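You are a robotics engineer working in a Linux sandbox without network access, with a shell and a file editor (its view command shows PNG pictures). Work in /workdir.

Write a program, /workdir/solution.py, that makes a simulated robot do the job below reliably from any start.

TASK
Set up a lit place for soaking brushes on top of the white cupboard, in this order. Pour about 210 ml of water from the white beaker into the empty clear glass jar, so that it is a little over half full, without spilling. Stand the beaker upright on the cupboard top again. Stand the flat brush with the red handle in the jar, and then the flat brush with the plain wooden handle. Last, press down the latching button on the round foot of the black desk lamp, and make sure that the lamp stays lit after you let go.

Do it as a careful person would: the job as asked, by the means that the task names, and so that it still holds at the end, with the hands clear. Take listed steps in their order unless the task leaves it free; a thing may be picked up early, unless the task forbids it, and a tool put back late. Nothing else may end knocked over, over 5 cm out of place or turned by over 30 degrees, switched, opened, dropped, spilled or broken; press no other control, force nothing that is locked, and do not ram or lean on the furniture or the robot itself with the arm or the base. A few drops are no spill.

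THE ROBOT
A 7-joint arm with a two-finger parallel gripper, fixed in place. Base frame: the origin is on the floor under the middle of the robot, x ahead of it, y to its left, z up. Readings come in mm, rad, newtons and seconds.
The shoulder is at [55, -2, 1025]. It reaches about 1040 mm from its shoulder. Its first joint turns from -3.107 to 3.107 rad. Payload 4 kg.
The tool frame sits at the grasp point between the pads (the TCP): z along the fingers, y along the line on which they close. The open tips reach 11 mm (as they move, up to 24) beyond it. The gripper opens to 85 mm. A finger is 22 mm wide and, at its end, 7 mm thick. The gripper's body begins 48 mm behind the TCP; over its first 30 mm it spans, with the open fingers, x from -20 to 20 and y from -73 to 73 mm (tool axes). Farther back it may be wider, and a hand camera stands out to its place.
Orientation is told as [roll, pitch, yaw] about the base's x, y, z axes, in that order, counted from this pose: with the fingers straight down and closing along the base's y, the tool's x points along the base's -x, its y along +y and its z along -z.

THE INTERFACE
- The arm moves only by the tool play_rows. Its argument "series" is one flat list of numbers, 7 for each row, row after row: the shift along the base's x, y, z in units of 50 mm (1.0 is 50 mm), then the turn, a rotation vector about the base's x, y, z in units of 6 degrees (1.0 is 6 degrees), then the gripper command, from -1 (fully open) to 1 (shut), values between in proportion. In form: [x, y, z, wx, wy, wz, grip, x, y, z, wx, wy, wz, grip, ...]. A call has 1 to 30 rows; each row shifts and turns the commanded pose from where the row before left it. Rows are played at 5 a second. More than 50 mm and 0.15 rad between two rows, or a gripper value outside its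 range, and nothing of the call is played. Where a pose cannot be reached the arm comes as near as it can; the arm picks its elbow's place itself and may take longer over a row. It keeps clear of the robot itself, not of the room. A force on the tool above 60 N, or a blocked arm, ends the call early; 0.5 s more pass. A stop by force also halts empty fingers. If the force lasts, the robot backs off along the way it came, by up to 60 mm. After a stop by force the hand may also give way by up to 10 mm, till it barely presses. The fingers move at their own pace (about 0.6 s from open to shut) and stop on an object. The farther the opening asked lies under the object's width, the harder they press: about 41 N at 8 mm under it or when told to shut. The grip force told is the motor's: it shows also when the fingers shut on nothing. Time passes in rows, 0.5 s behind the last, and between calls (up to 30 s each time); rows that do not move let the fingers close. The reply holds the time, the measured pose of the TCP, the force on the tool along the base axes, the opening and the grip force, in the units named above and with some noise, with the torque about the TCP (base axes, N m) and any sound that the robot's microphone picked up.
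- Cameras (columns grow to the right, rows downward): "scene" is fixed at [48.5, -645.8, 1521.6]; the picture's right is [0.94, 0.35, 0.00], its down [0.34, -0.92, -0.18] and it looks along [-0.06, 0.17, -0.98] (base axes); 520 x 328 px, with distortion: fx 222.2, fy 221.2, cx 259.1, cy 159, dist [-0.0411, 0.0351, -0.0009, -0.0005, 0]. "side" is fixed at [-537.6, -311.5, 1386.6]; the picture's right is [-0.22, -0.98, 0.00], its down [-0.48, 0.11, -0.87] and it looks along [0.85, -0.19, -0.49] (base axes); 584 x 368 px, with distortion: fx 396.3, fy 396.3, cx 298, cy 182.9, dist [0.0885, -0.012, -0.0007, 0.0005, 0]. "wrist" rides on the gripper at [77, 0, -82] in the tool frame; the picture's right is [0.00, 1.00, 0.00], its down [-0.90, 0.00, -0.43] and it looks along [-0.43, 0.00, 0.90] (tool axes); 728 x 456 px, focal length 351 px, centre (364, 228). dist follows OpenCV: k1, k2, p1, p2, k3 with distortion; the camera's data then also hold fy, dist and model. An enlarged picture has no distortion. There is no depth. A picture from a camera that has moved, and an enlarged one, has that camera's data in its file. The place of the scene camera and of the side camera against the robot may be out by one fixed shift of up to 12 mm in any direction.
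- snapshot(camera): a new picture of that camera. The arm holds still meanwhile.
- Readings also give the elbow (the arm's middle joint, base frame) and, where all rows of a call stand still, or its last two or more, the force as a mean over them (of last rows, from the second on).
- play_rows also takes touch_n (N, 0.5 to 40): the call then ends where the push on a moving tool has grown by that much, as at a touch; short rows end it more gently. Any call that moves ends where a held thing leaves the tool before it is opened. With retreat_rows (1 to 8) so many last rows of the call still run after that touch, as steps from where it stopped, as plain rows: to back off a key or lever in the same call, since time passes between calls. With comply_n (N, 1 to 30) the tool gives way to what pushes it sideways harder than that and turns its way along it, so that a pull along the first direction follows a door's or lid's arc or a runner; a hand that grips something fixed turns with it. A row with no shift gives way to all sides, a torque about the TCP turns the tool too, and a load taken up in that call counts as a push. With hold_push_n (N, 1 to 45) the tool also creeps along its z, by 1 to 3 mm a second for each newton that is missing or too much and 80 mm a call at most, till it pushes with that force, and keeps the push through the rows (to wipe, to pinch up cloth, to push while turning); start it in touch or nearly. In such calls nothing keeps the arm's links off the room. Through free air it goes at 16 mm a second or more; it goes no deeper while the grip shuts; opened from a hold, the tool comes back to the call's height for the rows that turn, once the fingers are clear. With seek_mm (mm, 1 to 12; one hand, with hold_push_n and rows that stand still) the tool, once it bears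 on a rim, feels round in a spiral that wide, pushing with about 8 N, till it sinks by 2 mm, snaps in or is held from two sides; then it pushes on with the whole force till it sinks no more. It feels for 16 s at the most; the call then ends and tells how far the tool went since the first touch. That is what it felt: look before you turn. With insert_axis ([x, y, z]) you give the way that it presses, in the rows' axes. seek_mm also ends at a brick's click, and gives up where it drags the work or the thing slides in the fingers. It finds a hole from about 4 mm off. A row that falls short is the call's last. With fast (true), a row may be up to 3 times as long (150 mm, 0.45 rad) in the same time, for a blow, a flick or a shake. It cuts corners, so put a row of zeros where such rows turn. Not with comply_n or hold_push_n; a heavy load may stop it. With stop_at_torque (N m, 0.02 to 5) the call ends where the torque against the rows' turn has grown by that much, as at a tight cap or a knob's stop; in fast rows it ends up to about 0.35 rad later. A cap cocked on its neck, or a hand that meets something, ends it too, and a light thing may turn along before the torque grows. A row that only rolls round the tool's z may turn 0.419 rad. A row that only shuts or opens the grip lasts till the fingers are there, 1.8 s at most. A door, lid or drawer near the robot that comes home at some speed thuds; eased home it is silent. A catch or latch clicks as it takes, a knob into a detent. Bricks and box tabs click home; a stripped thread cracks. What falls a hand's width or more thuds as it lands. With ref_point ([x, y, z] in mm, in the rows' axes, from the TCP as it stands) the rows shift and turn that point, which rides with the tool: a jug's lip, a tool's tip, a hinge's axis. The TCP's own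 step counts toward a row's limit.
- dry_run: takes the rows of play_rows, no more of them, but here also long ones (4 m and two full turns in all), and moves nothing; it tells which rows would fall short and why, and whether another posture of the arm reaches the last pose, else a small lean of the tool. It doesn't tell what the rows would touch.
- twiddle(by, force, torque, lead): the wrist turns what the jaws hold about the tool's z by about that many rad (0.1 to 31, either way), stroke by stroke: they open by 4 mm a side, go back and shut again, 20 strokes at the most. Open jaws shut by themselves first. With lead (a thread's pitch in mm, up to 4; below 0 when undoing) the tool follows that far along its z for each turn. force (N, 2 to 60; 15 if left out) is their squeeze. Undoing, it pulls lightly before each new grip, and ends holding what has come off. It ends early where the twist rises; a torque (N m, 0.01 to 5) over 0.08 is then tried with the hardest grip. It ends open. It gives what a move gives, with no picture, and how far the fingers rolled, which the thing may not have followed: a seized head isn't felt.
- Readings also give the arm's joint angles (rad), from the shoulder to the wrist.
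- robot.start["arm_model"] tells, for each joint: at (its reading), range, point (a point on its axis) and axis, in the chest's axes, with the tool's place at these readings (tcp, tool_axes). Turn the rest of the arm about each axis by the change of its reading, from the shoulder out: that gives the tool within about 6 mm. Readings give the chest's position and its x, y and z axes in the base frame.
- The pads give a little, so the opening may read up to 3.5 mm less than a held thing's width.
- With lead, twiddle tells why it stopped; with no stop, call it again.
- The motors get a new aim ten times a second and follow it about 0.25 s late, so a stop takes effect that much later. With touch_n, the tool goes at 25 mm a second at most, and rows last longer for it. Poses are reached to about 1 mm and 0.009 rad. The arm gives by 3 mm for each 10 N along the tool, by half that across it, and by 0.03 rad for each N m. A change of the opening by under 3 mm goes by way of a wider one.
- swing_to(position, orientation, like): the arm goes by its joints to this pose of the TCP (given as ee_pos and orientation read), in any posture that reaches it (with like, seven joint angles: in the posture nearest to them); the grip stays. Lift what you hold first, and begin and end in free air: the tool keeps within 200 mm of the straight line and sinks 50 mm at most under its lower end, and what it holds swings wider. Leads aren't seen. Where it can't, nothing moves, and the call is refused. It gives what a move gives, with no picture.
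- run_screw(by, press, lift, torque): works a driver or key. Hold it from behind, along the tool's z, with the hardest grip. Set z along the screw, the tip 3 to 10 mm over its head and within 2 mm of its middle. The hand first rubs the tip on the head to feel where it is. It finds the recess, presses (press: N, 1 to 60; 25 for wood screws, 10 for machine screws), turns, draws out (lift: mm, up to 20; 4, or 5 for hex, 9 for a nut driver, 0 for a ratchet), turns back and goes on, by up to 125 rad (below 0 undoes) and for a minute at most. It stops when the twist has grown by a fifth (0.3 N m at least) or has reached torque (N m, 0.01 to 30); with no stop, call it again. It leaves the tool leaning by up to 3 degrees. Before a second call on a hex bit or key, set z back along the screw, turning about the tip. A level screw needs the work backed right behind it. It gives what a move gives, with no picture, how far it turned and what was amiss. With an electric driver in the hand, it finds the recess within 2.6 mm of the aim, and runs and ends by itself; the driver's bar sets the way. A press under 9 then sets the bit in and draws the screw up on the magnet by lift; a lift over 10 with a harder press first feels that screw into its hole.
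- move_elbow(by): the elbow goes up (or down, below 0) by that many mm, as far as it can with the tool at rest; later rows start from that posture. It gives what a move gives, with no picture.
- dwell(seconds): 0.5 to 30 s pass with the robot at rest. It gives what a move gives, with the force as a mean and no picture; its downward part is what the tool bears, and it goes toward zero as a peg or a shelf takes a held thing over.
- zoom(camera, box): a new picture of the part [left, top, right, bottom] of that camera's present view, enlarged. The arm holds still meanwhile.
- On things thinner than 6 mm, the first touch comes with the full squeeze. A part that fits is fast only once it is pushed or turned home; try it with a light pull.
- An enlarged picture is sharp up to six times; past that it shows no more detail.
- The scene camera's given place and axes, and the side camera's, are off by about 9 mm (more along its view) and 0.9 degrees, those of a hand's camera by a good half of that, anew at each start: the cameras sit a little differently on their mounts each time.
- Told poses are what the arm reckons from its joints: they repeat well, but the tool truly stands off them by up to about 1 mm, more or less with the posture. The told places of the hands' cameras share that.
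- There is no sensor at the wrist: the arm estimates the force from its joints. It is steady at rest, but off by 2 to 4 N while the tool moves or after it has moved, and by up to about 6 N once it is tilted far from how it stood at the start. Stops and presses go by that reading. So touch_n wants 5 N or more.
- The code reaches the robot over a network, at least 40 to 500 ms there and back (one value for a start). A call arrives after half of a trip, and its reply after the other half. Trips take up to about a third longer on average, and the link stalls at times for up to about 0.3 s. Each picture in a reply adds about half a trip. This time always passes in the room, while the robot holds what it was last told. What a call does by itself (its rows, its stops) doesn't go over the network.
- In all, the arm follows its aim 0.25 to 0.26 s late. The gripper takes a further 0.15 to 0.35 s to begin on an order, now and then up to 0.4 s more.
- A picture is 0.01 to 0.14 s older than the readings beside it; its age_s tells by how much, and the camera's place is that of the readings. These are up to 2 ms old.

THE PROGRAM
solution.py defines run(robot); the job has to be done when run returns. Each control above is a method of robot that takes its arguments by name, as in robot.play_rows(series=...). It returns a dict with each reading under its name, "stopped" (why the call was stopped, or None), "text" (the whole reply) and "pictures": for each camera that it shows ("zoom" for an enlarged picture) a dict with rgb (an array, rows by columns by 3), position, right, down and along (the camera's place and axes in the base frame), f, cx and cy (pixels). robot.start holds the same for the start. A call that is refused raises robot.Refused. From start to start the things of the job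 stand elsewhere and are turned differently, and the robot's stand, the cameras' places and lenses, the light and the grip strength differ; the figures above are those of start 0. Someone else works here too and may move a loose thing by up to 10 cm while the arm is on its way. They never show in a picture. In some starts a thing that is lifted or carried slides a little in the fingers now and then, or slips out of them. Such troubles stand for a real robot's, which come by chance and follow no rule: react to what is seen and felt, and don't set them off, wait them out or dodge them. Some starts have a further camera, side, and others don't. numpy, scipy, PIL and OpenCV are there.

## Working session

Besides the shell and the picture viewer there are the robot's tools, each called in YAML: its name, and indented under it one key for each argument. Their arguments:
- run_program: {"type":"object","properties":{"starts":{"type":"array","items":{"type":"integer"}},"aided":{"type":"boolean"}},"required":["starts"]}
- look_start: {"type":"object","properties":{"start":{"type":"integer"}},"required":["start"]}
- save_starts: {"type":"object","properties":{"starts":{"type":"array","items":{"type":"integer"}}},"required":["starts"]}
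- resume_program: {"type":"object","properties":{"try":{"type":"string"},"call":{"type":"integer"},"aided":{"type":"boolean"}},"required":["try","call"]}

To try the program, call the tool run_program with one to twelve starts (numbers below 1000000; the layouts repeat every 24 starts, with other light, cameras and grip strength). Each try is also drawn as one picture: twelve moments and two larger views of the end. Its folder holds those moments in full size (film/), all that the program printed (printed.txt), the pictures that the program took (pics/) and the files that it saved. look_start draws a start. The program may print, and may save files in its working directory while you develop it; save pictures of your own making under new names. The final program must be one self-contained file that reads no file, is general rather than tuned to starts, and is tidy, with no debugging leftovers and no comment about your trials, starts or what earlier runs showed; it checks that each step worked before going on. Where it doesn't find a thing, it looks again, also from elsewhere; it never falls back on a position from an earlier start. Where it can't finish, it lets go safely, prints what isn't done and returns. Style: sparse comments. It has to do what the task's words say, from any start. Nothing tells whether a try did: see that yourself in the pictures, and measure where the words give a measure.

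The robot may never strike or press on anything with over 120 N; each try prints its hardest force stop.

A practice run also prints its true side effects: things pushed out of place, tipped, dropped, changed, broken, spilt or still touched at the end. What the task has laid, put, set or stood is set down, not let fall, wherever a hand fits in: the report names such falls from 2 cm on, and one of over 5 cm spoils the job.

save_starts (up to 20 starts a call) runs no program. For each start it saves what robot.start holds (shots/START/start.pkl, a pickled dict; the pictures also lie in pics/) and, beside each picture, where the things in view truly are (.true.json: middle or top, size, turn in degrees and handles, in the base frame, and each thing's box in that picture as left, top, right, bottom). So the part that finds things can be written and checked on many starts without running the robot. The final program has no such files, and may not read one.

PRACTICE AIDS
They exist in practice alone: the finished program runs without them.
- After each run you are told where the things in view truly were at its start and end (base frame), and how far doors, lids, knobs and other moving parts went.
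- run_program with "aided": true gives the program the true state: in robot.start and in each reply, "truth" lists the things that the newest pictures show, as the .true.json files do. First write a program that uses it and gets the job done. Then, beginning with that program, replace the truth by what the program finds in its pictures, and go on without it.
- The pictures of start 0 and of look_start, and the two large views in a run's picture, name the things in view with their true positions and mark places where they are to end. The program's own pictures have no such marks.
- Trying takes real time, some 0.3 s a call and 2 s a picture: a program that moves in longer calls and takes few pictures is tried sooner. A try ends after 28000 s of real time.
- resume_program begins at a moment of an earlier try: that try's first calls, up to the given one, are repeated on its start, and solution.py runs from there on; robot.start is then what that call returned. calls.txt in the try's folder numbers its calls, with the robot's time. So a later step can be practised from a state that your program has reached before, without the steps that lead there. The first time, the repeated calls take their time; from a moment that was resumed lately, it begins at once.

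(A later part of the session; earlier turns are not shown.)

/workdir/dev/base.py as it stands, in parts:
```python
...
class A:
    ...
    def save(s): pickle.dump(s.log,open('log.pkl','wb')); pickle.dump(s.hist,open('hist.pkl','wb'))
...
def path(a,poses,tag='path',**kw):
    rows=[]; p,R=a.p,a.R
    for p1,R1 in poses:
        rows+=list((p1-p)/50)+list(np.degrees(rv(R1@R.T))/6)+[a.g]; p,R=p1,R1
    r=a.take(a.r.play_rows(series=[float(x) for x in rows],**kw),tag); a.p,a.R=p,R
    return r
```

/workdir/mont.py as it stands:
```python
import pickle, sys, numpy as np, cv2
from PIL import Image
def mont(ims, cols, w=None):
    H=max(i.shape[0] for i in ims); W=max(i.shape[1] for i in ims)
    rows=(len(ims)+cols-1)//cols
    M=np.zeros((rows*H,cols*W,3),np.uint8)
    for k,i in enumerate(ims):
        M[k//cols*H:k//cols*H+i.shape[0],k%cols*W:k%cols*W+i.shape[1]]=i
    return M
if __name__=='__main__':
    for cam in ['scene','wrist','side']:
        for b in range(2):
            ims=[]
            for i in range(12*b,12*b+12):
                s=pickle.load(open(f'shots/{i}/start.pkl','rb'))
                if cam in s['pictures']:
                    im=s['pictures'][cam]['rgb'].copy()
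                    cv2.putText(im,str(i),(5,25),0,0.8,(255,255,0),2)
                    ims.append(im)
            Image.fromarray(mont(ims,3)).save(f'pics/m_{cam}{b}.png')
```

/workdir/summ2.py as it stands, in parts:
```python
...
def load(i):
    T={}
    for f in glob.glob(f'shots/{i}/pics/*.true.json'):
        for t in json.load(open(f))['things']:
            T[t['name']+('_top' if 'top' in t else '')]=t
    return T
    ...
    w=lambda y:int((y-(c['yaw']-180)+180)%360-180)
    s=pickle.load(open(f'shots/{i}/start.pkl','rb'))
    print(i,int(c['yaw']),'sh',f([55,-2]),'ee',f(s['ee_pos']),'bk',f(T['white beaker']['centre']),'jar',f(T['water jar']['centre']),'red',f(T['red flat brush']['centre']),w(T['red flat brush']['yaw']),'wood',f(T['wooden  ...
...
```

```bash
cd /workdir && cat dev/aid.py; cat dev/show.py
```

```text
import pickle, os, re, traceback
np.set_printoptions(precision=2,suppress=True,linewidth=200)
NAMES={'beaker':'white beaker','jar':'water jar','red':'red flat brush','wood':'wooden paste brush','switch':'desk lamp switch'}
class Job:
    def __init__(s,robot):
        s.robot=robot; s.arm=Arm(robot); s.log=[]; s.out=open('out.txt','w'); s.T={}
        s.note(robot.start)
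        c=s.T['supply cupboard top_top']; s.U=heading(c['yaw']-180.); s.V=np.cross(UP,s.U); s.C=np.array(c['top'])
        s.room=s.arm.room=Room(s.C+200*s.V,s.V,[p['position'] for k,p in robot.start['pictures'].items() if k!='wrist'])
        s.room.places['foot']=s.C+250*s.U-90*s.V; s.room.places['button']=s.C+203*s.U-60*s.V+25*UP
        s.update()
        s.rng=np.random.default_rng(int(re.search(r'start(\d+)',os.getcwd()).group(1)))
    def say(s,*a): print(*a,file=s.out,flush=True)
    def note(s,r):
        s.seen={t['name']+('_top' if 'top' in t else ''):t for t in r['truth']}; s.T.update(s.seen)
    def update(s):
        for k in ('beaker','jar'):
            t=s.T[NAMES[k]]
            if t['foot_top_z'][0]<803:
                p=at_height(t['centre'],TOP)
                if k in s.room.places and norm(p-s.room.places[k])>3: s.say('MOVED',k,p-s.room.places[k])
                s.room.places[k]=p
    def brush(s,k):
        t=s.T[NAMES[k]]; return lying_brush(at_height(t['centre'],TOP),heading(t['yaw']))
    def snap(s,tag,cam='wrist',box=None):
        r=s.robot.zoom(camera=cam,box=[int(b) for b in box]) if box is not None else s.robot.snapshot(camera=cam)
        s.note(r); s.update()
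        s.log.append((tag,r['pictures']['zoom' if box is not None else cam],dict(s.T),s.arm.measured,s.arm.opening,list(s.seen)))
        return s.log[-1][1]
    def zoom(s,tag,cam,P,half):
        p=s.robot.start['pictures'][cam] if cam!='wrist' else s.log[-1][1]
        d=P-p['position']; z=d@p['along']; u=p['cx']+p['f']*(d@p['right'])/z; v=p['cy']+p['f']*(d@p['down'])/z; h=half*p['f']/z
        H,W=p['rgb'].shape[:2]; u=np.clip(u,1.5*h+1,W-1.5*h-1); v=np.clip(v,h+1,H-h-1)
        try: s.snap(tag,cam,[u-1.5*h,v-h,u+1.5*h,v+h])
        except s.robot.Refused as e: s.say('zoom refused',e)
    def look(s,tag,target,distance,slant,**kw):
        balls=whole_hand(s.arm.opening)
        q=plan_look(s.arm,target,distance,slant,balls,**kw)
        if q is None: s.say('NO LOOK',tag); return
        s.arm.travel(q,balls); s.say(tag,'want',q,'got',s.arm.q); s.snap(tag); return s.arm.pose[1]
    def survey(s):
        room=s.room; u0=dot(s.arm.kinematics.shoulder-room.front,room.along)
        for du,back in ((30,330),(60,170),(260,250)):
            s.look('wide',room.front+room.along*(u0+du)-room.out*back,420,15,facing=-room.out)
        for k,h in (('jar',JAR_HEIGHT),('beaker',BEAKER_HEIGHT)):
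            un=[]
            for dist,slant in ((190,8),(240,30)):
                R=s.look(k,room.places[k]+UP*h,dist,slant,skip=(k,),unlike=un,beam=45)
                if R is not None: un.append(R)
    def pour(s):
        arm,room=s.arm,s.room
        for attempt in range(3):
            opt,q,*_=plan_beaker(arm); s.say('beaker',opt,q); was=room.places['beaker'].copy()
            grip,bk=beaker_grip(was,*opt); keys=way_to_beaker(grip)
            arm.open_to(PINCH_OPENING); arm.travel(q,whole_hand(PINCH_OPENING)); arm.move(keys[:1]); s.snap('b_hover')
            if norm(room.places['beaker']-was)>3: continue
            arm.move(keys[1:2],20); s.snap('b_entry')
            if norm(room.places['beaker']-was)>3: arm.move(keys[:1]); continue
            break
        arm.move([grip],12); arm.open_to(0); s.say('opening',arm.opening)
        arm.move([shifted(grip,UP*25)],8); s.snap('b_low'); arm.move(keys[3:],20); s.snap('b_lift'); s.say('opening',arm.opening)
        held=relative(grip,bk); side=opt[1]
        sag=turn_about(bk[1][:,1],2.0); ahead=level(grip[1][:,0])
        held=relative(grip,(grip[0]+sag@(bk[0]-grip[0])+unit(ahead)*3-bk[1][:,0],sag@bk[1]))
        t=s.T['white beaker']; w=carried(arm.measured,held); s.say('true',t['centre'],t['tilt'],'thought',w[0]-w[1][:,2]*60)
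        for attempt in range(3):
            offset,way=plan_pour(arm,held,side); jar=room.places['jar'].copy(); mouth=jar+offset; s.say('pour',offset,way)
            path=[holding(b,held) for b in way_to_jar(mouth,way,np.array(side),43.)]
            arm.move(path[:1],18,.06); s.snap('beside')
            if norm(room.places['jar']-jar)>3: continue
            arm.move(path[1:3],15,.045); s.snap('near') if attempt else 0
            if norm(room.places['jar']-jar)>3: arm.move(path[1::-1],15,.045); continue
            break
        arm.move(path[3:4],10,.03); arm.move(path[4:],4,.01); arm.wait(1.5); s.snap('ready')
        t=s.T['white beaker']; w=carried(arm.measured,held); s.say('true',t['centre'],t['tilt'],'thought',w[0]-w[1][:,2]*60,np.degrees(np.arccos(w[1][2,2])))
        at=lambda b,th,c=4.: holding(over_jar(mouth,way,b,th,c),held)
        end=float(s.rng.choice([73.5,74,74.5])); s.say('END',end)
        seq=[holding(b,held) for b in pouring(mouth,way,48.,end)]
        s.say('poured',arm.play(seq),arm.q); arm.wait(2); s.snap('after')
        t=s.T['white beaker']; w=carried(arm.measured,held); s.say('true',t['centre'],t['tilt'],'thought',w[0]-w[1][:,2]*60,np.degrees(np.arccos(w[1][2,2])))
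        arm.move([at(12,35,18)],10,.04); arm.move(path[2::-1],18,.06); s.snap('back')
        down=holding(bk,held)
        arm.move([shifted(down,UP*CARRY),shifted(down,UP*12)],20,.08); s.snap('b_down')
        t=s.T['white beaker']; w=carried(arm.measured,held); s.say('true',t['centre'],t['tilt'],'thought',w[0]-w[1][:,2]*60,np.degrees(np.arccos(w[1][2,2])))
        ok=arm.follow([shifted(down,-UP*5)],2,touch_n=8); s.say('set',ok,arm.measured[0]-down[0],arm.text.splitlines()[3])
        arm.open_to(PINCH_OPENING); arm.move(way_to_beaker(arm.pose)[1::-1],15); s.snap('b_left')
        un=[]
        for slant in (20,45):
            R=s.look('level',room.places['jar']+UP*70,210,slant,skip=('jar',),beam=45)
        s.zoom('level_side','side',room.places['jar']+UP*50,70)
    def inhand(s,k,held,tag):
        t=s.T[NAMES[k]]; w=carried(s.arm.measured,held); s.say(tag,'seen',NAMES[k] in s.seen,'err(tool)',s.arm.measured[1].T@(t['centre']-w[0]-w[1][:,2]*100),'op',s.arm.opening,{a:b for a,b in t.items() if a not in('name','box')})
    def pick(s,k,opt,q,br):
        arm=s.arm; grip=brush_grip(br,*opt); keys=way_to_brush(grip)
        arm.open_to(BRUSH_OPENING); arm.travel(q,whole_hand(BRUSH_OPENING)); arm.move(keys[:1]); s.snap(k+'_hover')
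        if norm(s.brush(k)[0]-br[0])>4: s.say('MOVED',k); return None
        arm.move(keys[1:2],20); s.snap(k+'_entry')
        if norm(s.brush(k)[0]-br[0])>4: s.say('MOVED late',k); arm.move(keys[:1]); return None
        arm.move([shifted(grip,UP*5)],12)
        ok=arm.follow([shifted(grip,-UP*8)],1.5,touch_n=6); dz=arm.measured[0]-grip[0]; s.say('touch',ok,dz,arm.text.splitlines()[3])
        arm.move([shifted(grip,UP*np.clip(dz[2]+3.0,-1,4))],3); s.say('at',arm.measured[0]-grip[0])
        arm.open_to(0); s.say('opening',arm.opening,arm.text.splitlines()[3])
        held=relative(arm.measured,br)
        arm.move(keys[3:4],8); s.snap(k+'_low'); s.inhand(k,held,'low')
        if arm.opening<4: s.say('LOST'); arm.open_to(BRUSH_OPENING); arm.move(keys[4:]); return None
        return held,keys
    def stand(s,k,width):
        arm,room=s.arm,s.room; first=k=='red'
        for attempt in range(6):
            br=s.brush(k); s.look(k+'_look',br[0]+br[1][:,2]*100,250,8); br=s.brush(k)
            others=[s.brush('wood')] if first else []
            f=plan_brush(arm,br,others,width,first)
            if not f:
                opt,q,place=plan_relay(arm,br,others,width,first); s.say('relay',opt,q,place[0])
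                got=s.pick(k,opt,q,br)
                if not got: continue
                held,keys=got; down=holding(place,held); way=way_to_lay(keys[3],down)
                arm.move(way[:2],20,.1); arm.move([shifted(down,UP*7)],10); s.snap(k+'_lay'); s.inhand(k,held,'lay')
                ok=arm.follow([shifted(down,-UP*1)],1.5,touch_n=6); s.say('lay',ok,arm.measured[0]-down[0])
                arm.open_to(BRUSH_OPENING); arm.move(way_to_brush(arm.pose)[1::-1],15); s.snap(k+'_laid'); s.say('laid err',s.brush(k)[0]-place[0])
                continue
            s.say('grip',k,f)
            got=s.pick(k,f[0],f[1],br)
            if not got: continue
            held,keys=got
            arm.move(keys[4:],20); s.snap(k+'_lift'); s.inhand(k,held,'lift')
            b=brush_balls(width); balls=np.vstack([whole_hand(10),np.c_[held[0]+b[:,:3]@held[1].T,b[:,3]]])
            for again in range(3):
                jar=room.places['jar'].copy()
                opt,q,_=plan_standing(arm,held,width,first); s.say('stand',opt,q)
                goal=standing_brush(jar,*opt,width); way=way_into_jar(jar,goal,held)
                arm.travel(q,balls); arm.move(way[:1]); s.snap(k+'_over'); s.inhand(k,held,'over'); pass
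                if norm(room.places['jar']-jar)<3: break
            if arm.opening<4: s.say('LOST'); s.snap('scene','scene'); continue
            ok=arm.follow([way[1],shifted(way[2],UP*8)],8,touch_n=7); s.say('in',ok,arm.measured[0]-way[2][0])
            ok=arm.follow([shifted(way[2],-UP*6)],1.5,touch_n=5); s.say('floor',ok,arm.measured[0]-way[2][0],arm.text.splitlines()[3])
            if not ok: arm.move([shifted(arm.pose,UP*2)],2)
            s.snap(k+'_in'); s.inhand(k,held,'in')
            arm.open_to(BRUSH_OPENING); arm.move(way[3:],12); s.snap(k+'_left')
            s.say('thought',goal[0]+goal[1][:,2]*100,goal[1][:,2],'true',s.T[NAMES[k]]); s.zoom(k+'_left_s','side',jar+UP*100,130)
            t=s.T[NAMES[k]]; m=-heading(t['yaw'])*np.cos(np.radians(t['tilt']))+UP*np.sin(np.radians(t['tilt'])); room.standing.append((t['centre']-100*m,t['centre']+100*m))
            s.look(k+'_stood',jar+UP*120,310,35,skip=('jar','standing')); s.say('true',s.T[NAMES[k]])
            return
    def light(s):
        arm,room=s.arm,s.room; b=room.places['button']
        arm.open_to(85)
        s.look('foot',room.places['foot']+UP*20,300,25,skip=('foot',))
        for slant in (15,40):
            s.look('button',b,170,slant,skip=('foot',)); s.zoom('button_z','wrist',b,35)
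        s.snap('dark','scene')
        opt,q,_=plan_button(arm); keys=way_to_button(b,*opt); s.say('button',opt,q)
        arm.open_to(0); arm.travel(q,whole_hand(0)); arm.move(keys[:1]); s.snap('dark'); arm.move(keys[1:2],15)
        ok=arm.follow([shifted(keys[2],-UP*5)],1.5,touch_n=10); s.say('press',ok,arm.measured[0]-keys[2][0]-4*UP,arm.text)
        s.snap('pressed'); s.say(s.T['desk lamp switch'])
        arm.move(keys[1::-1],10); s.say(arm.text); s.snap('lit'); s.snap('lit','scene'); s.say(s.T['desk lamp switch'])
        s.look('end',room.places['jar']+UP*110,330,30,skip=('jar','standing'))
def run(robot):
    j=Job(robot)
    try:
        j.survey(); j.pour(); j.stand('red',24); j.stand('wood',30); j.light()
    except Exception:
        print(traceback.format_exc()[-700:], j.arm.text[-400:])
    pickle.dump(j.log,open('log.pkl','wb'))
import pickle, sys, numpy as np, cv2
from PIL import Image
sys.path.insert(0,'/workdir')
from mont import mont
L=pickle.load(open(sys.argv[1]+'/log.pkl','rb'))
cols=int(sys.argv[2]); names=sys.argv[3:]
ims=[]
for n,p,*_ in L:
    if names and not any(n==x or (x.endswith('*') and n.startswith(x[:-1])) for x in names): continue
    im=p['rgb'].copy(); cv2.putText(im,n,(5,20),0,0.6,(255,255,0),1); ims.append(im)
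    print(n,im.shape,p['position'],p['f'])
Image.fromarray(mont(ims,cols)).save('/workdir/pics/a.png')
```

```bash
cd /workdir && python dev/show.py runs/016_start102 3 dark pressed lit button_z | tail -3; tail -40 runs/016_start102/out.txt | cut -c1-400
```

```text
pressed (456, 728, 3) [839.1 -99.1 956.4] 351.1
lit (456, 728, 3) [ 813.6 -113.4 1031. ] 351.1
lit (328, 520, 3) [ 401.2  630.3 1371. ] 255.1
stand [np.int64(210), np.int64(9), np.int64(-25)] [-1.38  0.93  0.    1.28 -1.61  1.47  2.14]
over seen True err(tool) [ 0.38 -0.11  0.1 ] op 9.7 {'centre': [512.0, -543.0, 1031.0], 'size': [200.0, 30.0, 10.0], 'yaw': 32.0, 'tilt': 98, 'foot_top_z': [931.0, 1131.0]}
in True [-0.19 -0.2   8.12]
floor False [-0.39 -0.1  -1.68] contact_force: [-1.2, 0.4, 5.7]
in seen True err(tool) [ 0.22 -0.38 -1.3 ] op 9.7 {'centre': [511.0, -543.0, 906.0], 'size': [200.0, 30.0, 10.0], 'yaw': 37.0, 'tilt': 97, 'foot_top_z': [805.0, 1007.0]}
thought [ 511.98 -543.44  905.48] [-0.14 -0.08  0.99] true {'name': 'wooden paste brush', 'centre': [507.0, -539.0, 904.0], 'size': [200.0, 30.0, 10.0], 'yaw': 16.0, 'tilt': 99, 'foot_top_z': [804.0, 1003.0]}
wood_stood want [-1.36  0.44  0.    1.53 -0.89  1.03  1.13] got [-1.35  0.44  0.03  1.53 -0.9   1.04  1.15]
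true {'name': 'wooden paste brush', 'centre': [507.0, -539.0, 904.0], 'size': [200.0, 30.0, 10.0], 'yaw': 16.0, 'tilt': 99, 'foot_top_z': [804.0, 1003.0]}
foot want [-0.38  0.58  0.    1.73 -1.39  0.4   2.26] got [-0.4   0.58 -0.04  1.73 -1.38  0.38  2.26]
button want [-0.27  0.81  0.    1.28 -0.37  0.69  0.49] got [-0.27  0.81  0.    1.28 -0.38  0.69  0.49]
button want [-0.45  0.9   0.    1.26 -0.9   0.89  0.41] got [-0.44  0.9   0.01  1.26 -0.91  0.89  0.41]
button [np.int64(30), np.int64(30)] [-0.33  0.91  0.    0.97 -0.48  0.96  1.07]
press True [ 0.01 -0.29 -2.55] clock: 231.1
ee_pos: [817.3, -112.3, 847.8]
orientation: [0.002, 0.527, -2.62]
contact_force: [-2.8, 1.9, 12.4]
ft_torque: [-0.28, 0.49, 0.04]
opening: 0.0
gripper_force: 27.0
joint angles: [-0.304, 1.035, -0.016, 0.942, -0.492, 0.848, 1.089]
elbow: [404.0, -112.9, 1240.1]
joints allow a turn about the tool's z of: [4.363, -2.618]
chest position: [-0.4, 0.1, 1025.0]
chest axes: [[1.0, 0.0, 0.0003], [0.0, 1.0, 0.0], [-0.0003, 0.0, 1.0]]
heard: click
{'name': 'desk lamp switch', 'centre': [821.0, -109.0, 820.0], 'handles': [[821.0, -109.0, 822.0]], 'moves': 'slides', 'axis': [0.0, 0.0, -1.0], 'now': 2.0, 'shut_open': [0.0, 2.0]}
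clock: 234.3
ee_pos: [791.2, -126.6, 922.9]
orientation: [0.0, 0.524, -2.621]
contact_force: [1.9, 2.2, 1.1]
ft_torque: [-0.41, 0.51, 0.12]
opening: 0.0
gripper_force: 29.5
joint angles: [-0.335, 0.904, -0.01, 0.97, -0.466, 0.958, 1.061]
elbow: [371.0, -114.0, 1285.0]
joints allow a turn about the tool's z of: [4.363, -2.618]
chest position: [-0.1, 0.1, 1025.0]
chest axes: [[1.0, 0.0, 0.0], [0.0, 1.0, 0.0], [0.0, 0.0, 1.0]]
{'name': 'desk lamp switch', 'centre': [821.0, -109.0, 822.0], 'handles': [[821.0, -109.0, 825.0]], 'moves': 'slides', 'axis': [0.0, 0.0, -1.0], 'now': -0.0, 'shut_open': [0.0, 2.0]}
end want [-1.33  0.78  0.    0.72 -0.65  1.6   0.66] got [-1.32  0.78  0.    0.73 -0.65  1.6   0.66]
```

View /workdir/pics/a.png

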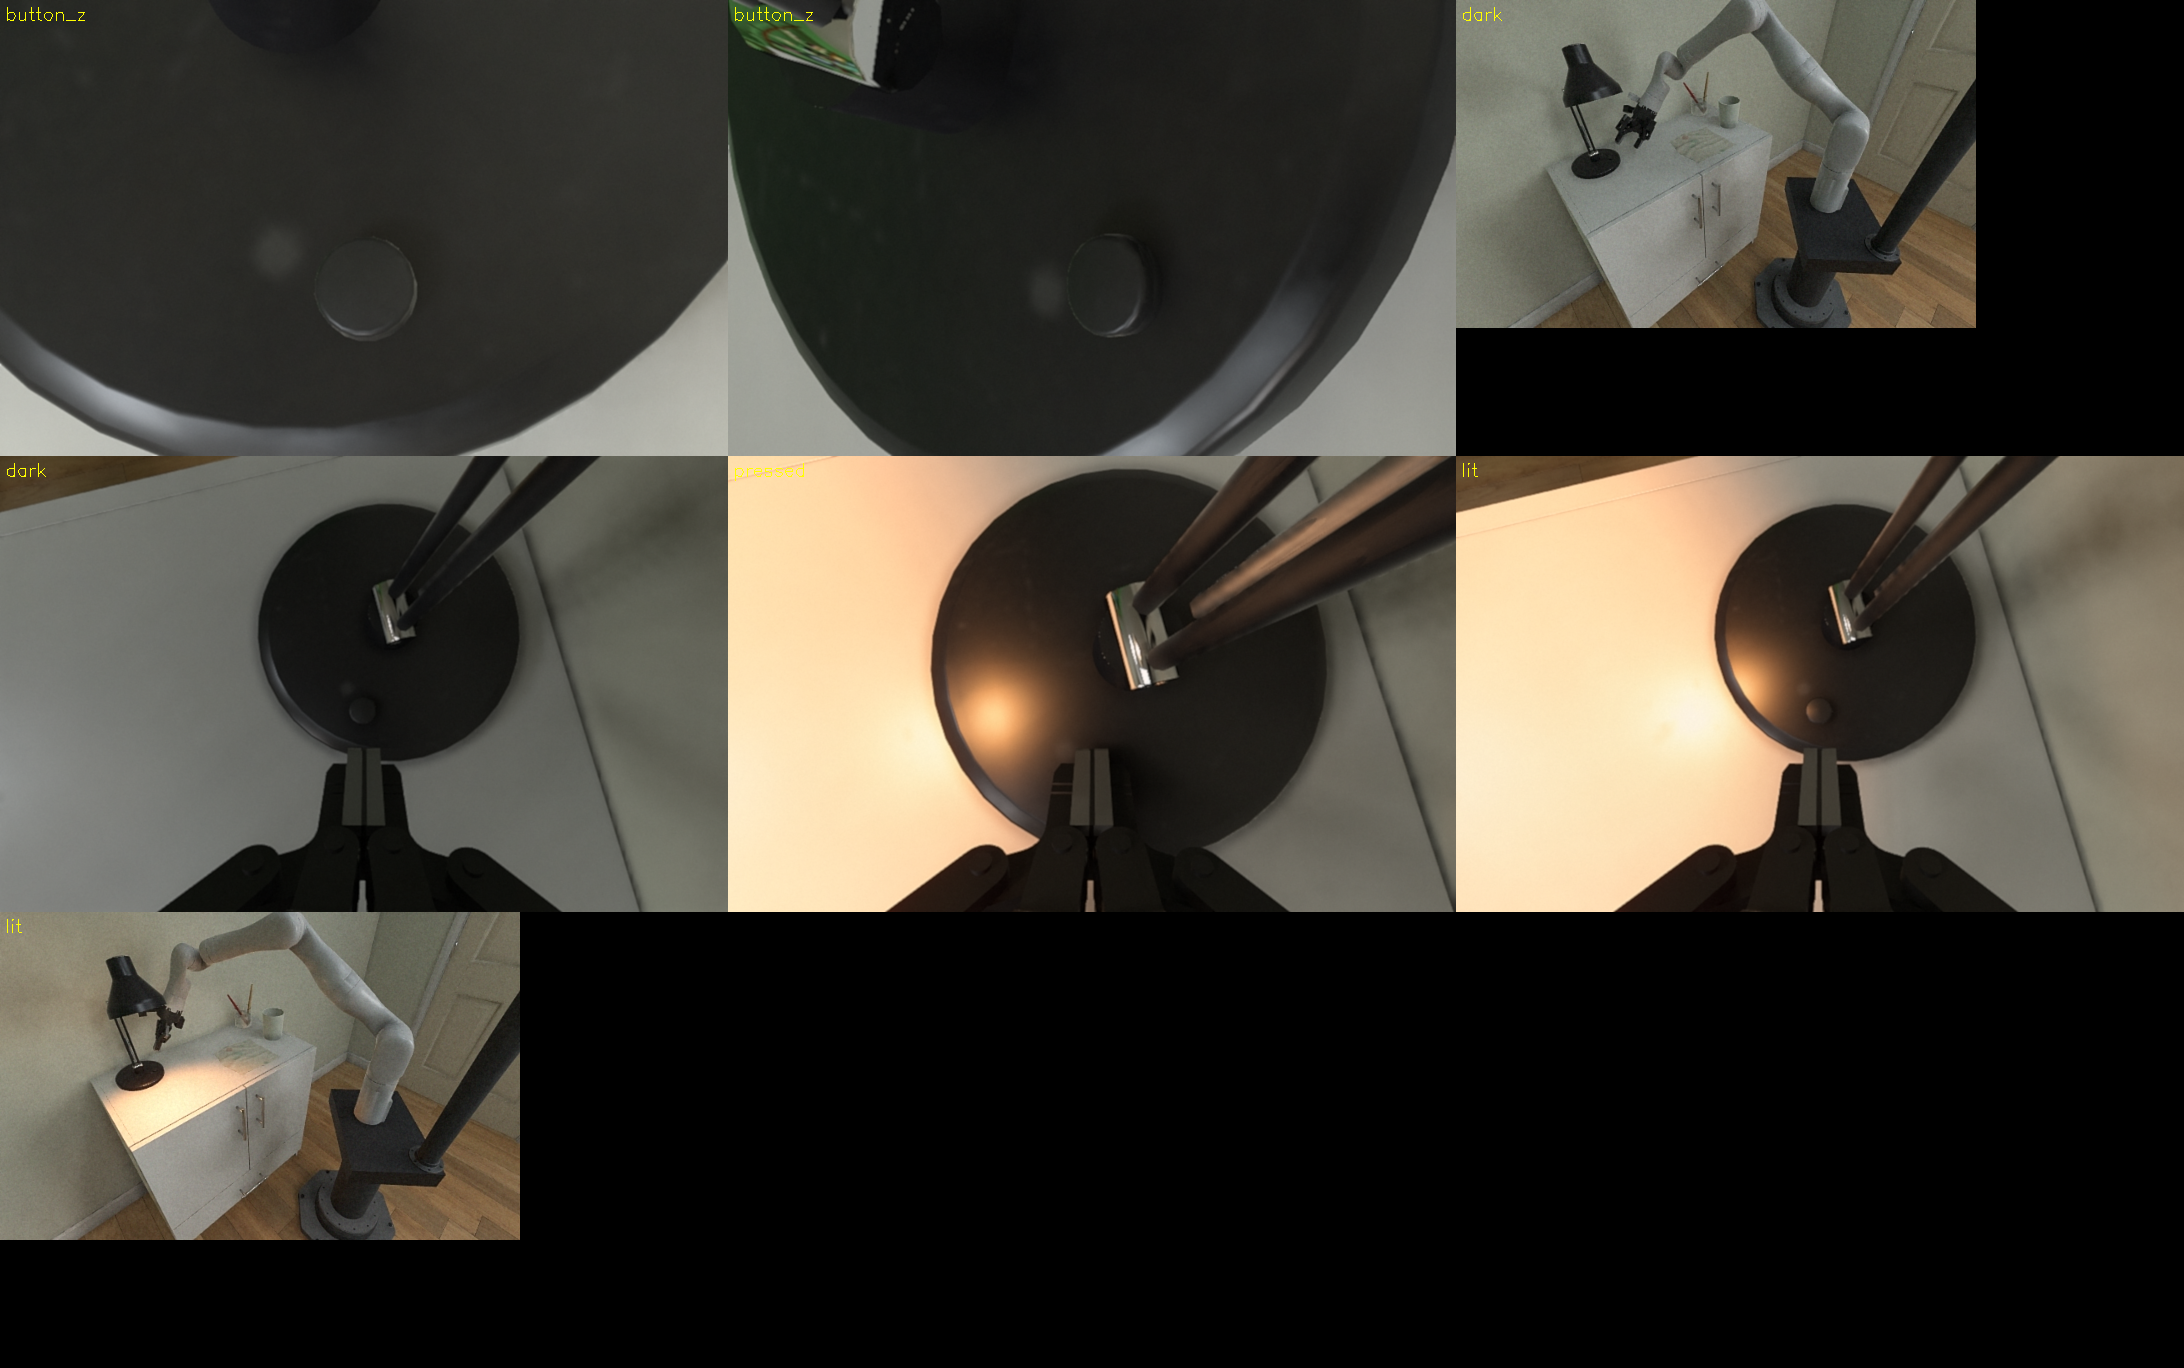

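```bash
cd /workdir && for s in 109 113; do grep -A16 '^press' runs/016_start$s/out.txt | grep -E 'press|force|heard|now' | cut -c1-250; done; grep -H END runs/016*/out.txt; python - <<'E'
import pickle, numpy as np, cv2
from PIL import Image
from mont import mont
ims=[]
for s in (109,113):
    L=pickle.load(open(f'runs/016_start{s}/log.pkl','rb'))
    for n,p,*_ in L:
        if n in('dark','lit','end') and p['rgb'].shape[1]==728: ims.append(cv2.resize(p['rgb'],None,fx=.7,fy=.7))
Image.fromarray(mont(ims,3)).save('pics/a.png')
E
```

```text
press False [ 0.41  0.16 -2.4 ] clock: 271.5
contact_force: [-2.5, 0.0, 4.5]
gripper_force: 26.9
heard: click
stopped in row 14: the force on the tool changed by as much as was asked; the commanded pose now lies on the row's line, as far along as the tool got
{'name': 'desk lamp switch', 'centre': [715.0, -3.0, 820.0], 'handles': [[715.0, -3.0, 823.0]], 'moves': 'slides', 'axis': [0.0, 0.0, -1.0], 'now': 1.5, 'shut_open': [0.0, 2.0]}
press False [ 0.31 -0.04 -0.7 ] clock: 245.2
contact_force: [-1.4, -1.5, 2.2]
gripper_force: 15.7
heard: click
stopped in row 14: the force on the tool changed by as much as was asked; the commanded pose now lies on the row's line, as far along as the tool got
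{'name': 'desk lamp switch', 'centre': [786.0, -144.0, 820.0], 'handles': [[786.0, -144.0, 823.0]], 'moves': 'slides', 'axis': [0.0, 0.0, -1.0], 'now': 1.5, 'shut_open': [0.0, 2.0]}
runs/016_start100/out.txt:END 74.5
runs/016_start102/out.txt:END 74.0
runs/016_start109/out.txt:END 74.0
runs/016_start112/out.txt:END 73.5
runs/016_start113/out.txt:END 73.5
runs/016_start96/out.txt:END 74.5
```

View /workdir/pics/a.png

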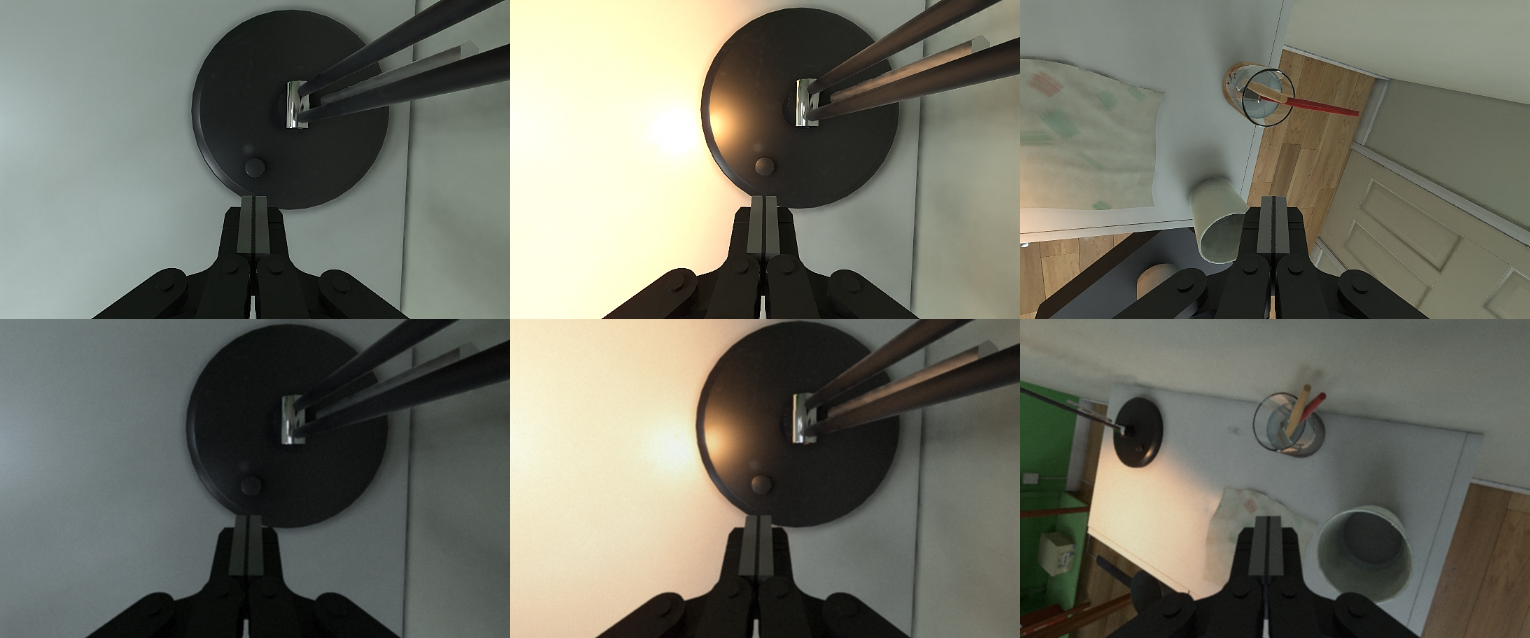

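```bash
cd /workdir && cat > dev/common.py <<'E'
import pickle, sys, numpy as np, cv2
sys.path.insert(0,'/workdir')
from PIL import Image
from mont import mont
RUNS=['011_start3','011_start8','016_start96','016_start100','016_start102','016_start109','016_start112','016_start113']
def load(r): return pickle.load(open(f'/workdir/runs/{r}/log.pkl','rb'))
def proj(p,P):
    d=np.asarray(P,float)-p['position']; z=d@p['along']
    return np.stack([p['cx']+p['f']*(d@p['right'])/z,p['cy']+p['f']*(d@p['down'])/z],-1)
def crop(p,P,half,size=400):
    d=np.asarray(P,float)-p['position']; z=d@p['along']; u,v=proj(p,P); h=half*p['f']/z; k=size/2/h
    M=np.array([[k,0,size/2-k*u],[0,k,size/2-k*v]])
    return cv2.warpAffine(p['rgb'],M,(size,size),flags=cv2.INTER_CUBIC),M
def save(ims,cols,name='a'): Image.fromarray(mont(ims,cols)).save(f'/workdir/pics/{name}.png')
E
python - <<'E'
import sys; sys.path.insert(0,'dev')
from common import *
ims=[]
for r in RUNS[2:]:
    for n,p,T,*_ in load(r):
        if n in('level','level_side'):
            c=np.array(T['water jar']['centre'],float)
            if n=='level': im,M=crop(p,[c[0],c[1],860],75,420)
            else: im=cv2.resize(p['rgb'],None,fx=420/p['rgb'].shape[0],fy=420/p['rgb'].shape[0])[:,120:540].copy()
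            im=np.clip(im*(200/np.percentile(im,90)),0,255).astype(np.uint8)
            cv2.putText(im,r[4:],(5,20),0,0.6,(255,255,0),1); ims.append(im)
save(ims,5)
E
```

```text
(no output)
```

View /workdir/pics/a.png

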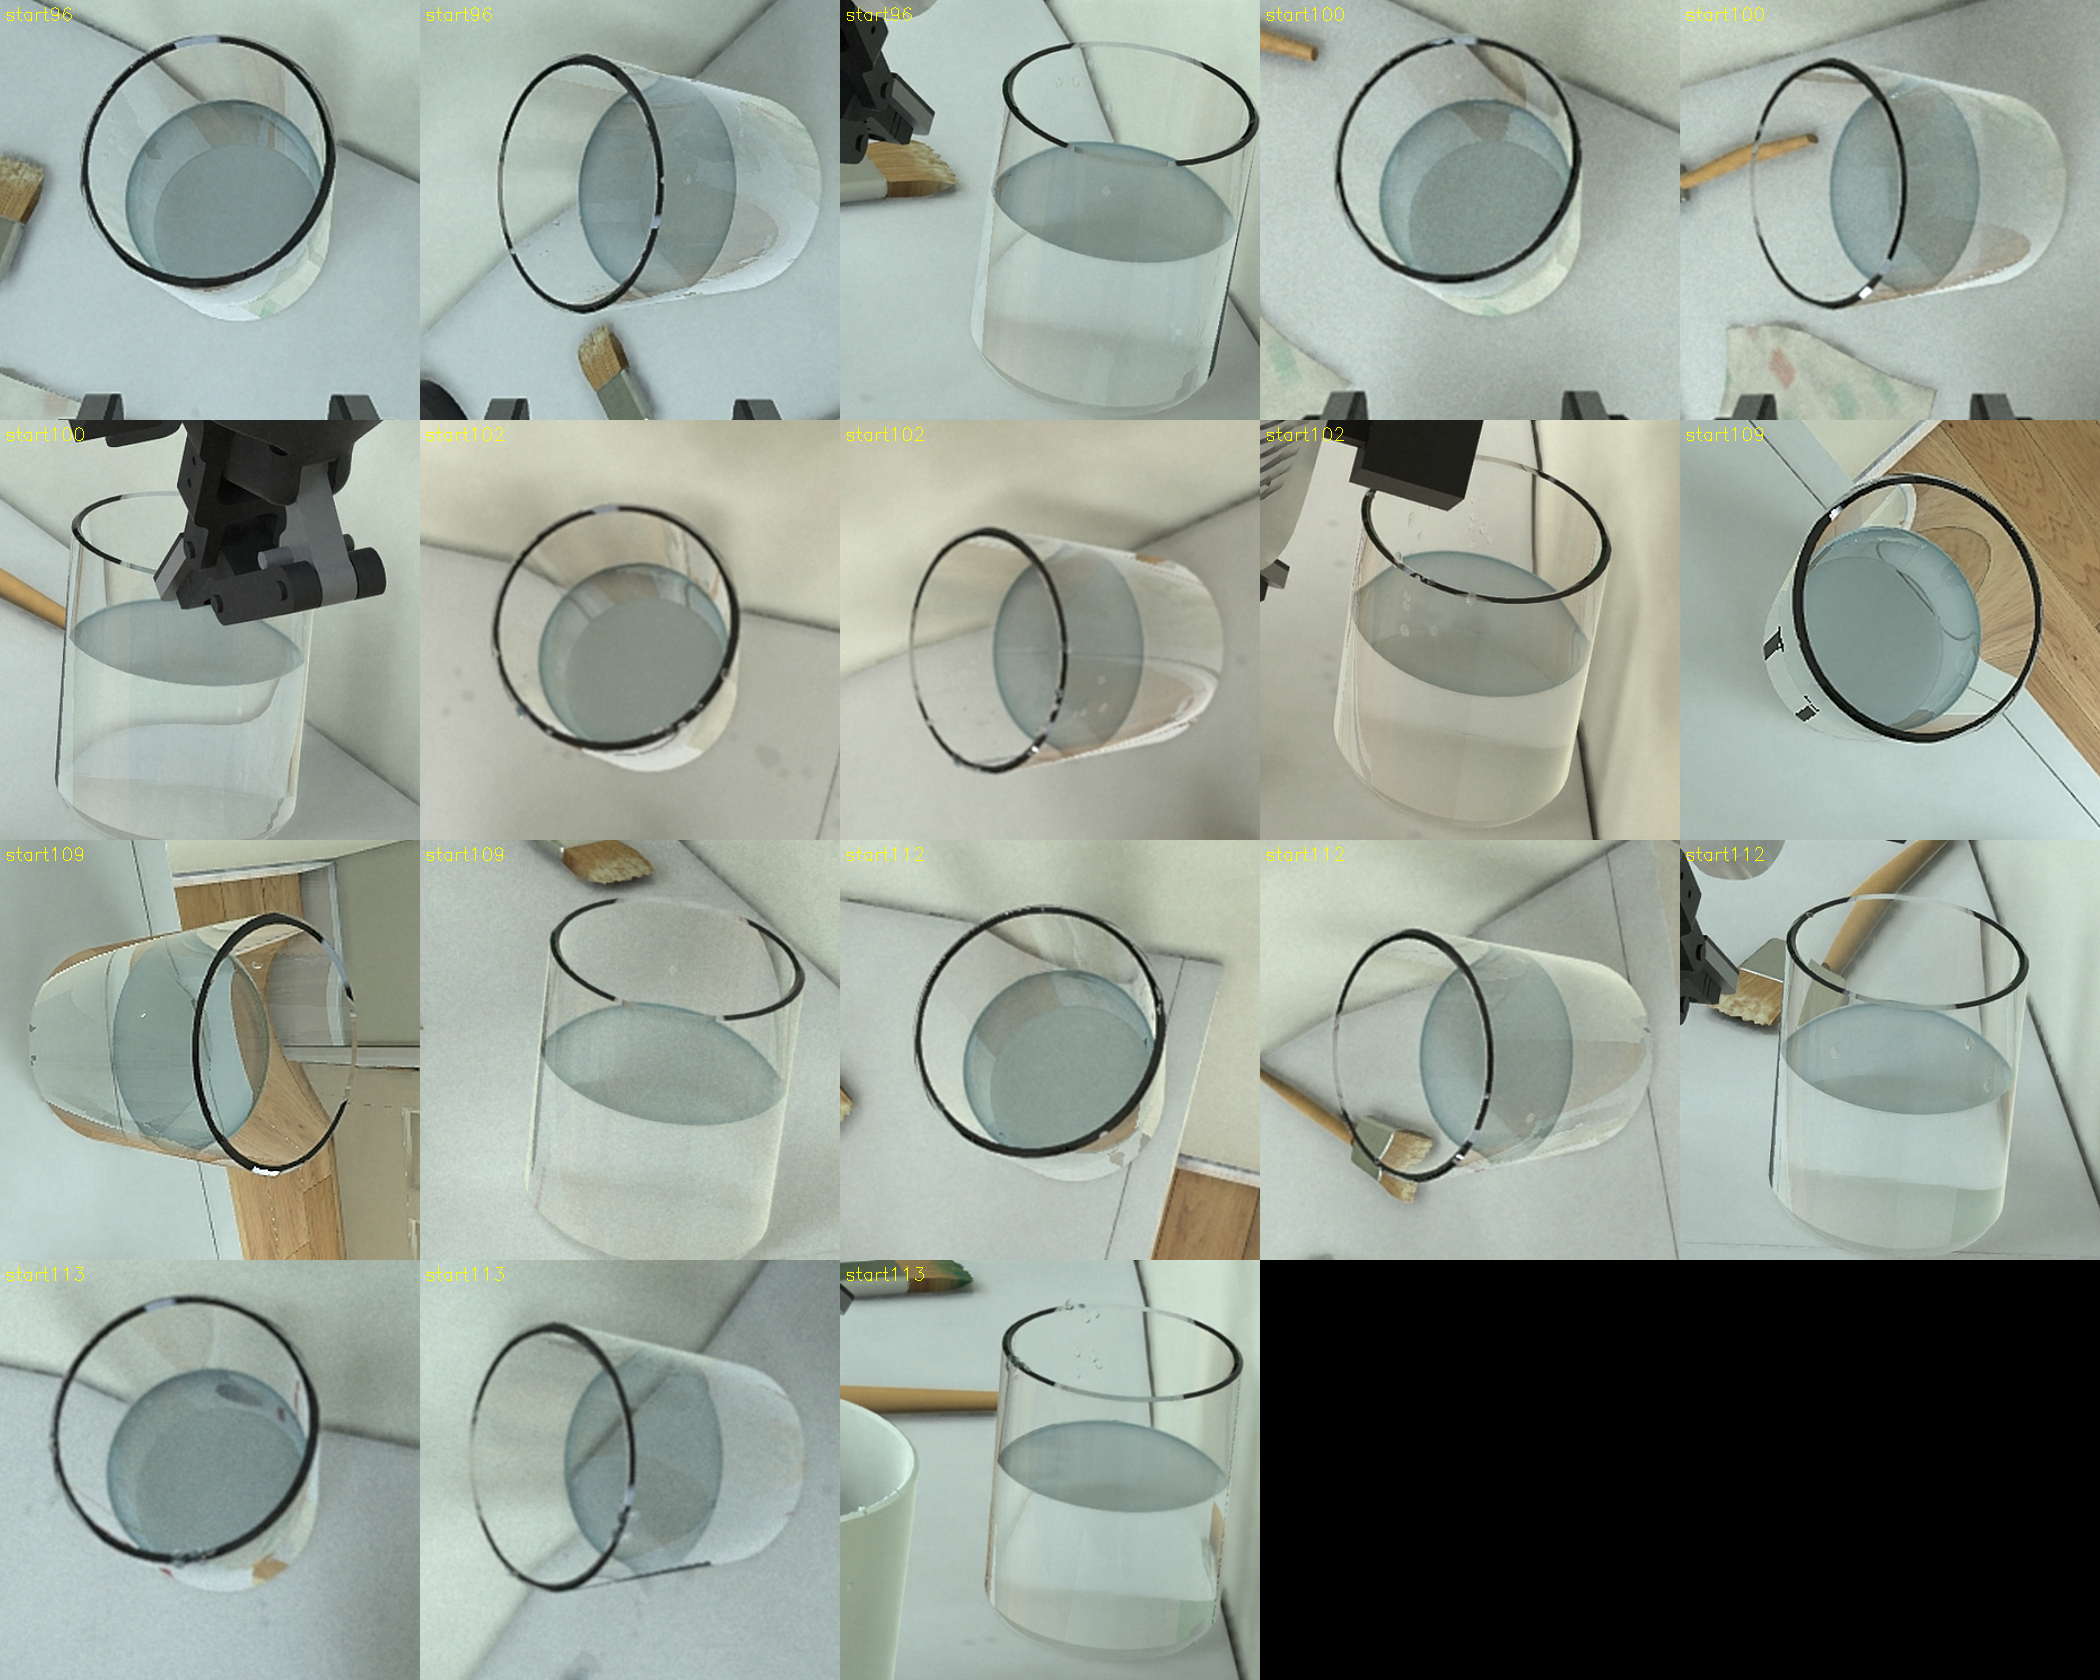

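```bash
cd /workdir && cat summ2.py | head -20; python - <<'E'
import sys; sys.path.insert(0,'dev')
from common import *
ims=[]
for i in range(24):
    s=pickle.load(open(f'shots/{i}/start.pkl','rb'))
    im=cv2.resize(s['pictures']['wrist']['rgb'],None,fx=.48,fy=.48,interpolation=cv2.INTER_AREA); cv2.putText(im,str(i),(5,20),0,0.6,(255,255,0),1); ims.append(im)
save(ims,5)
E
```

```text
import pickle, json, glob, sys, numpy as np
def load(i):
    T={}
    for f in glob.glob(f'shots/{i}/pics/*.true.json'):
        for t in json.load(open(f))['things']:
            T[t['name']+('_top' if 'top' in t else '')]=t
    return T
if __name__=='__main__':
  for i in range(24):
    T=load(i)
    c=T['supply cupboard top_top']; a=np.radians(c['yaw']-180)
    R=np.array([[np.cos(a),np.sin(a)],[-np.sin(a),np.cos(a)]])
    f=lambda p:(R@(np.array(p[:2])-c['top'][:2])).round().astype(int).tolist()
    w=lambda y:int((y-(c['yaw']-180)+180)%360-180)
    s=pickle.load(open(f'shots/{i}/start.pkl','rb'))
    print(i,int(c['yaw']),'sh',f([55,-2]),'ee',f(s['ee_pos']),'bk',f(T['white beaker']['centre']),'jar',f(T['water jar']['centre']),'red',f(T['red flat brush']['centre']),w(T['red flat brush']['yaw']),'wood',f(T['wooden paste brush']['centre']),w(T['wooden paste brush']['yaw']),'sw',f(T['desk lamp switch']['centre']) if 'desk lamp switch' in T else None, 'cam',f(s['pictures']['scene']['position']),int(s['pictures']['scene']['position'][2]))
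    if 'desk lamp' in T: print(T['desk lamp'],f(T['desk lamp']['centre']))
```

View /workdir/pics/a.png

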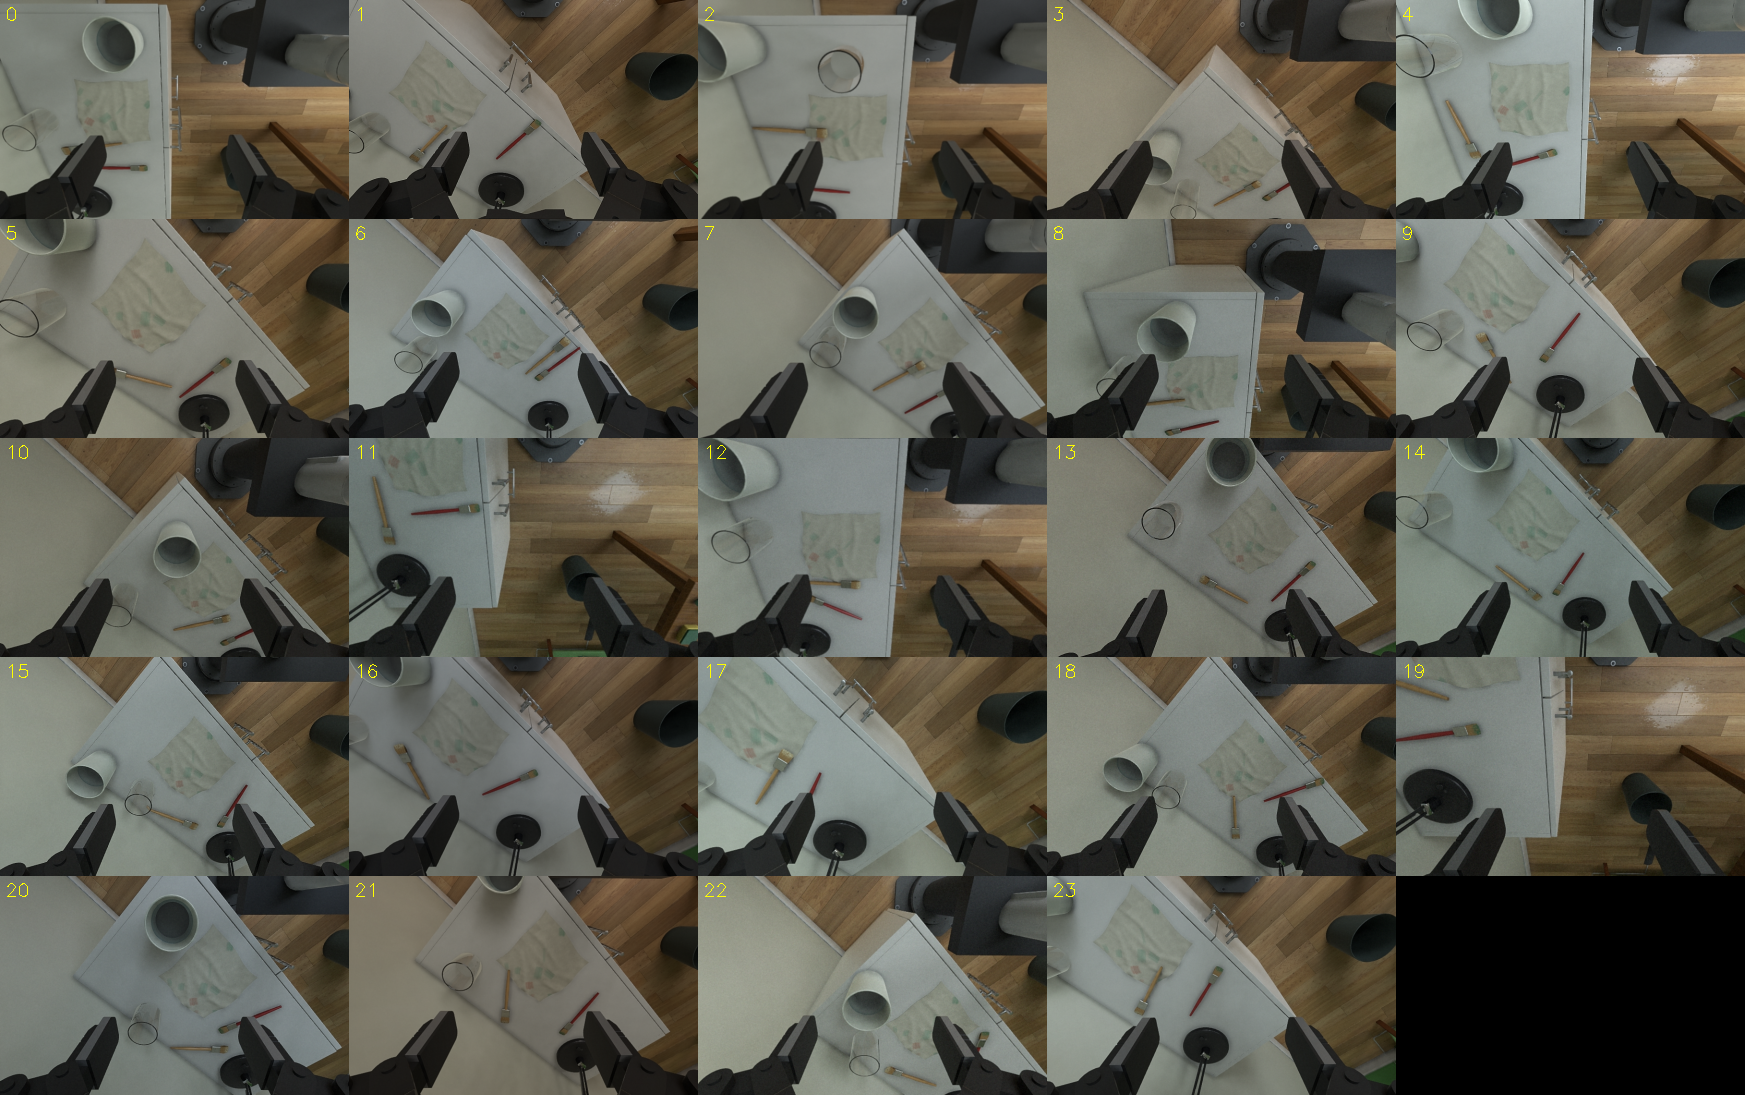

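```bash
cd /workdir && python - <<'E'
import sys; sys.path.insert(0,'dev')
from common import *
ims=[]
for n,p,*_ in load('016_start109'):
    if p['rgb'].shape[1]==728 and n not in ('level','dark','lit','pressed','end','button_z','level_side') and not n.endswith('_s'):
        im=cv2.resize(p['rgb'],None,fx=.47,fy=.47,interpolation=cv2.INTER_AREA); cv2.putText(im,n,(5,20),0,0.6,(255,255,0),1); ims.append(im)
save(ims,6)
E
```

```text
(no output)
```

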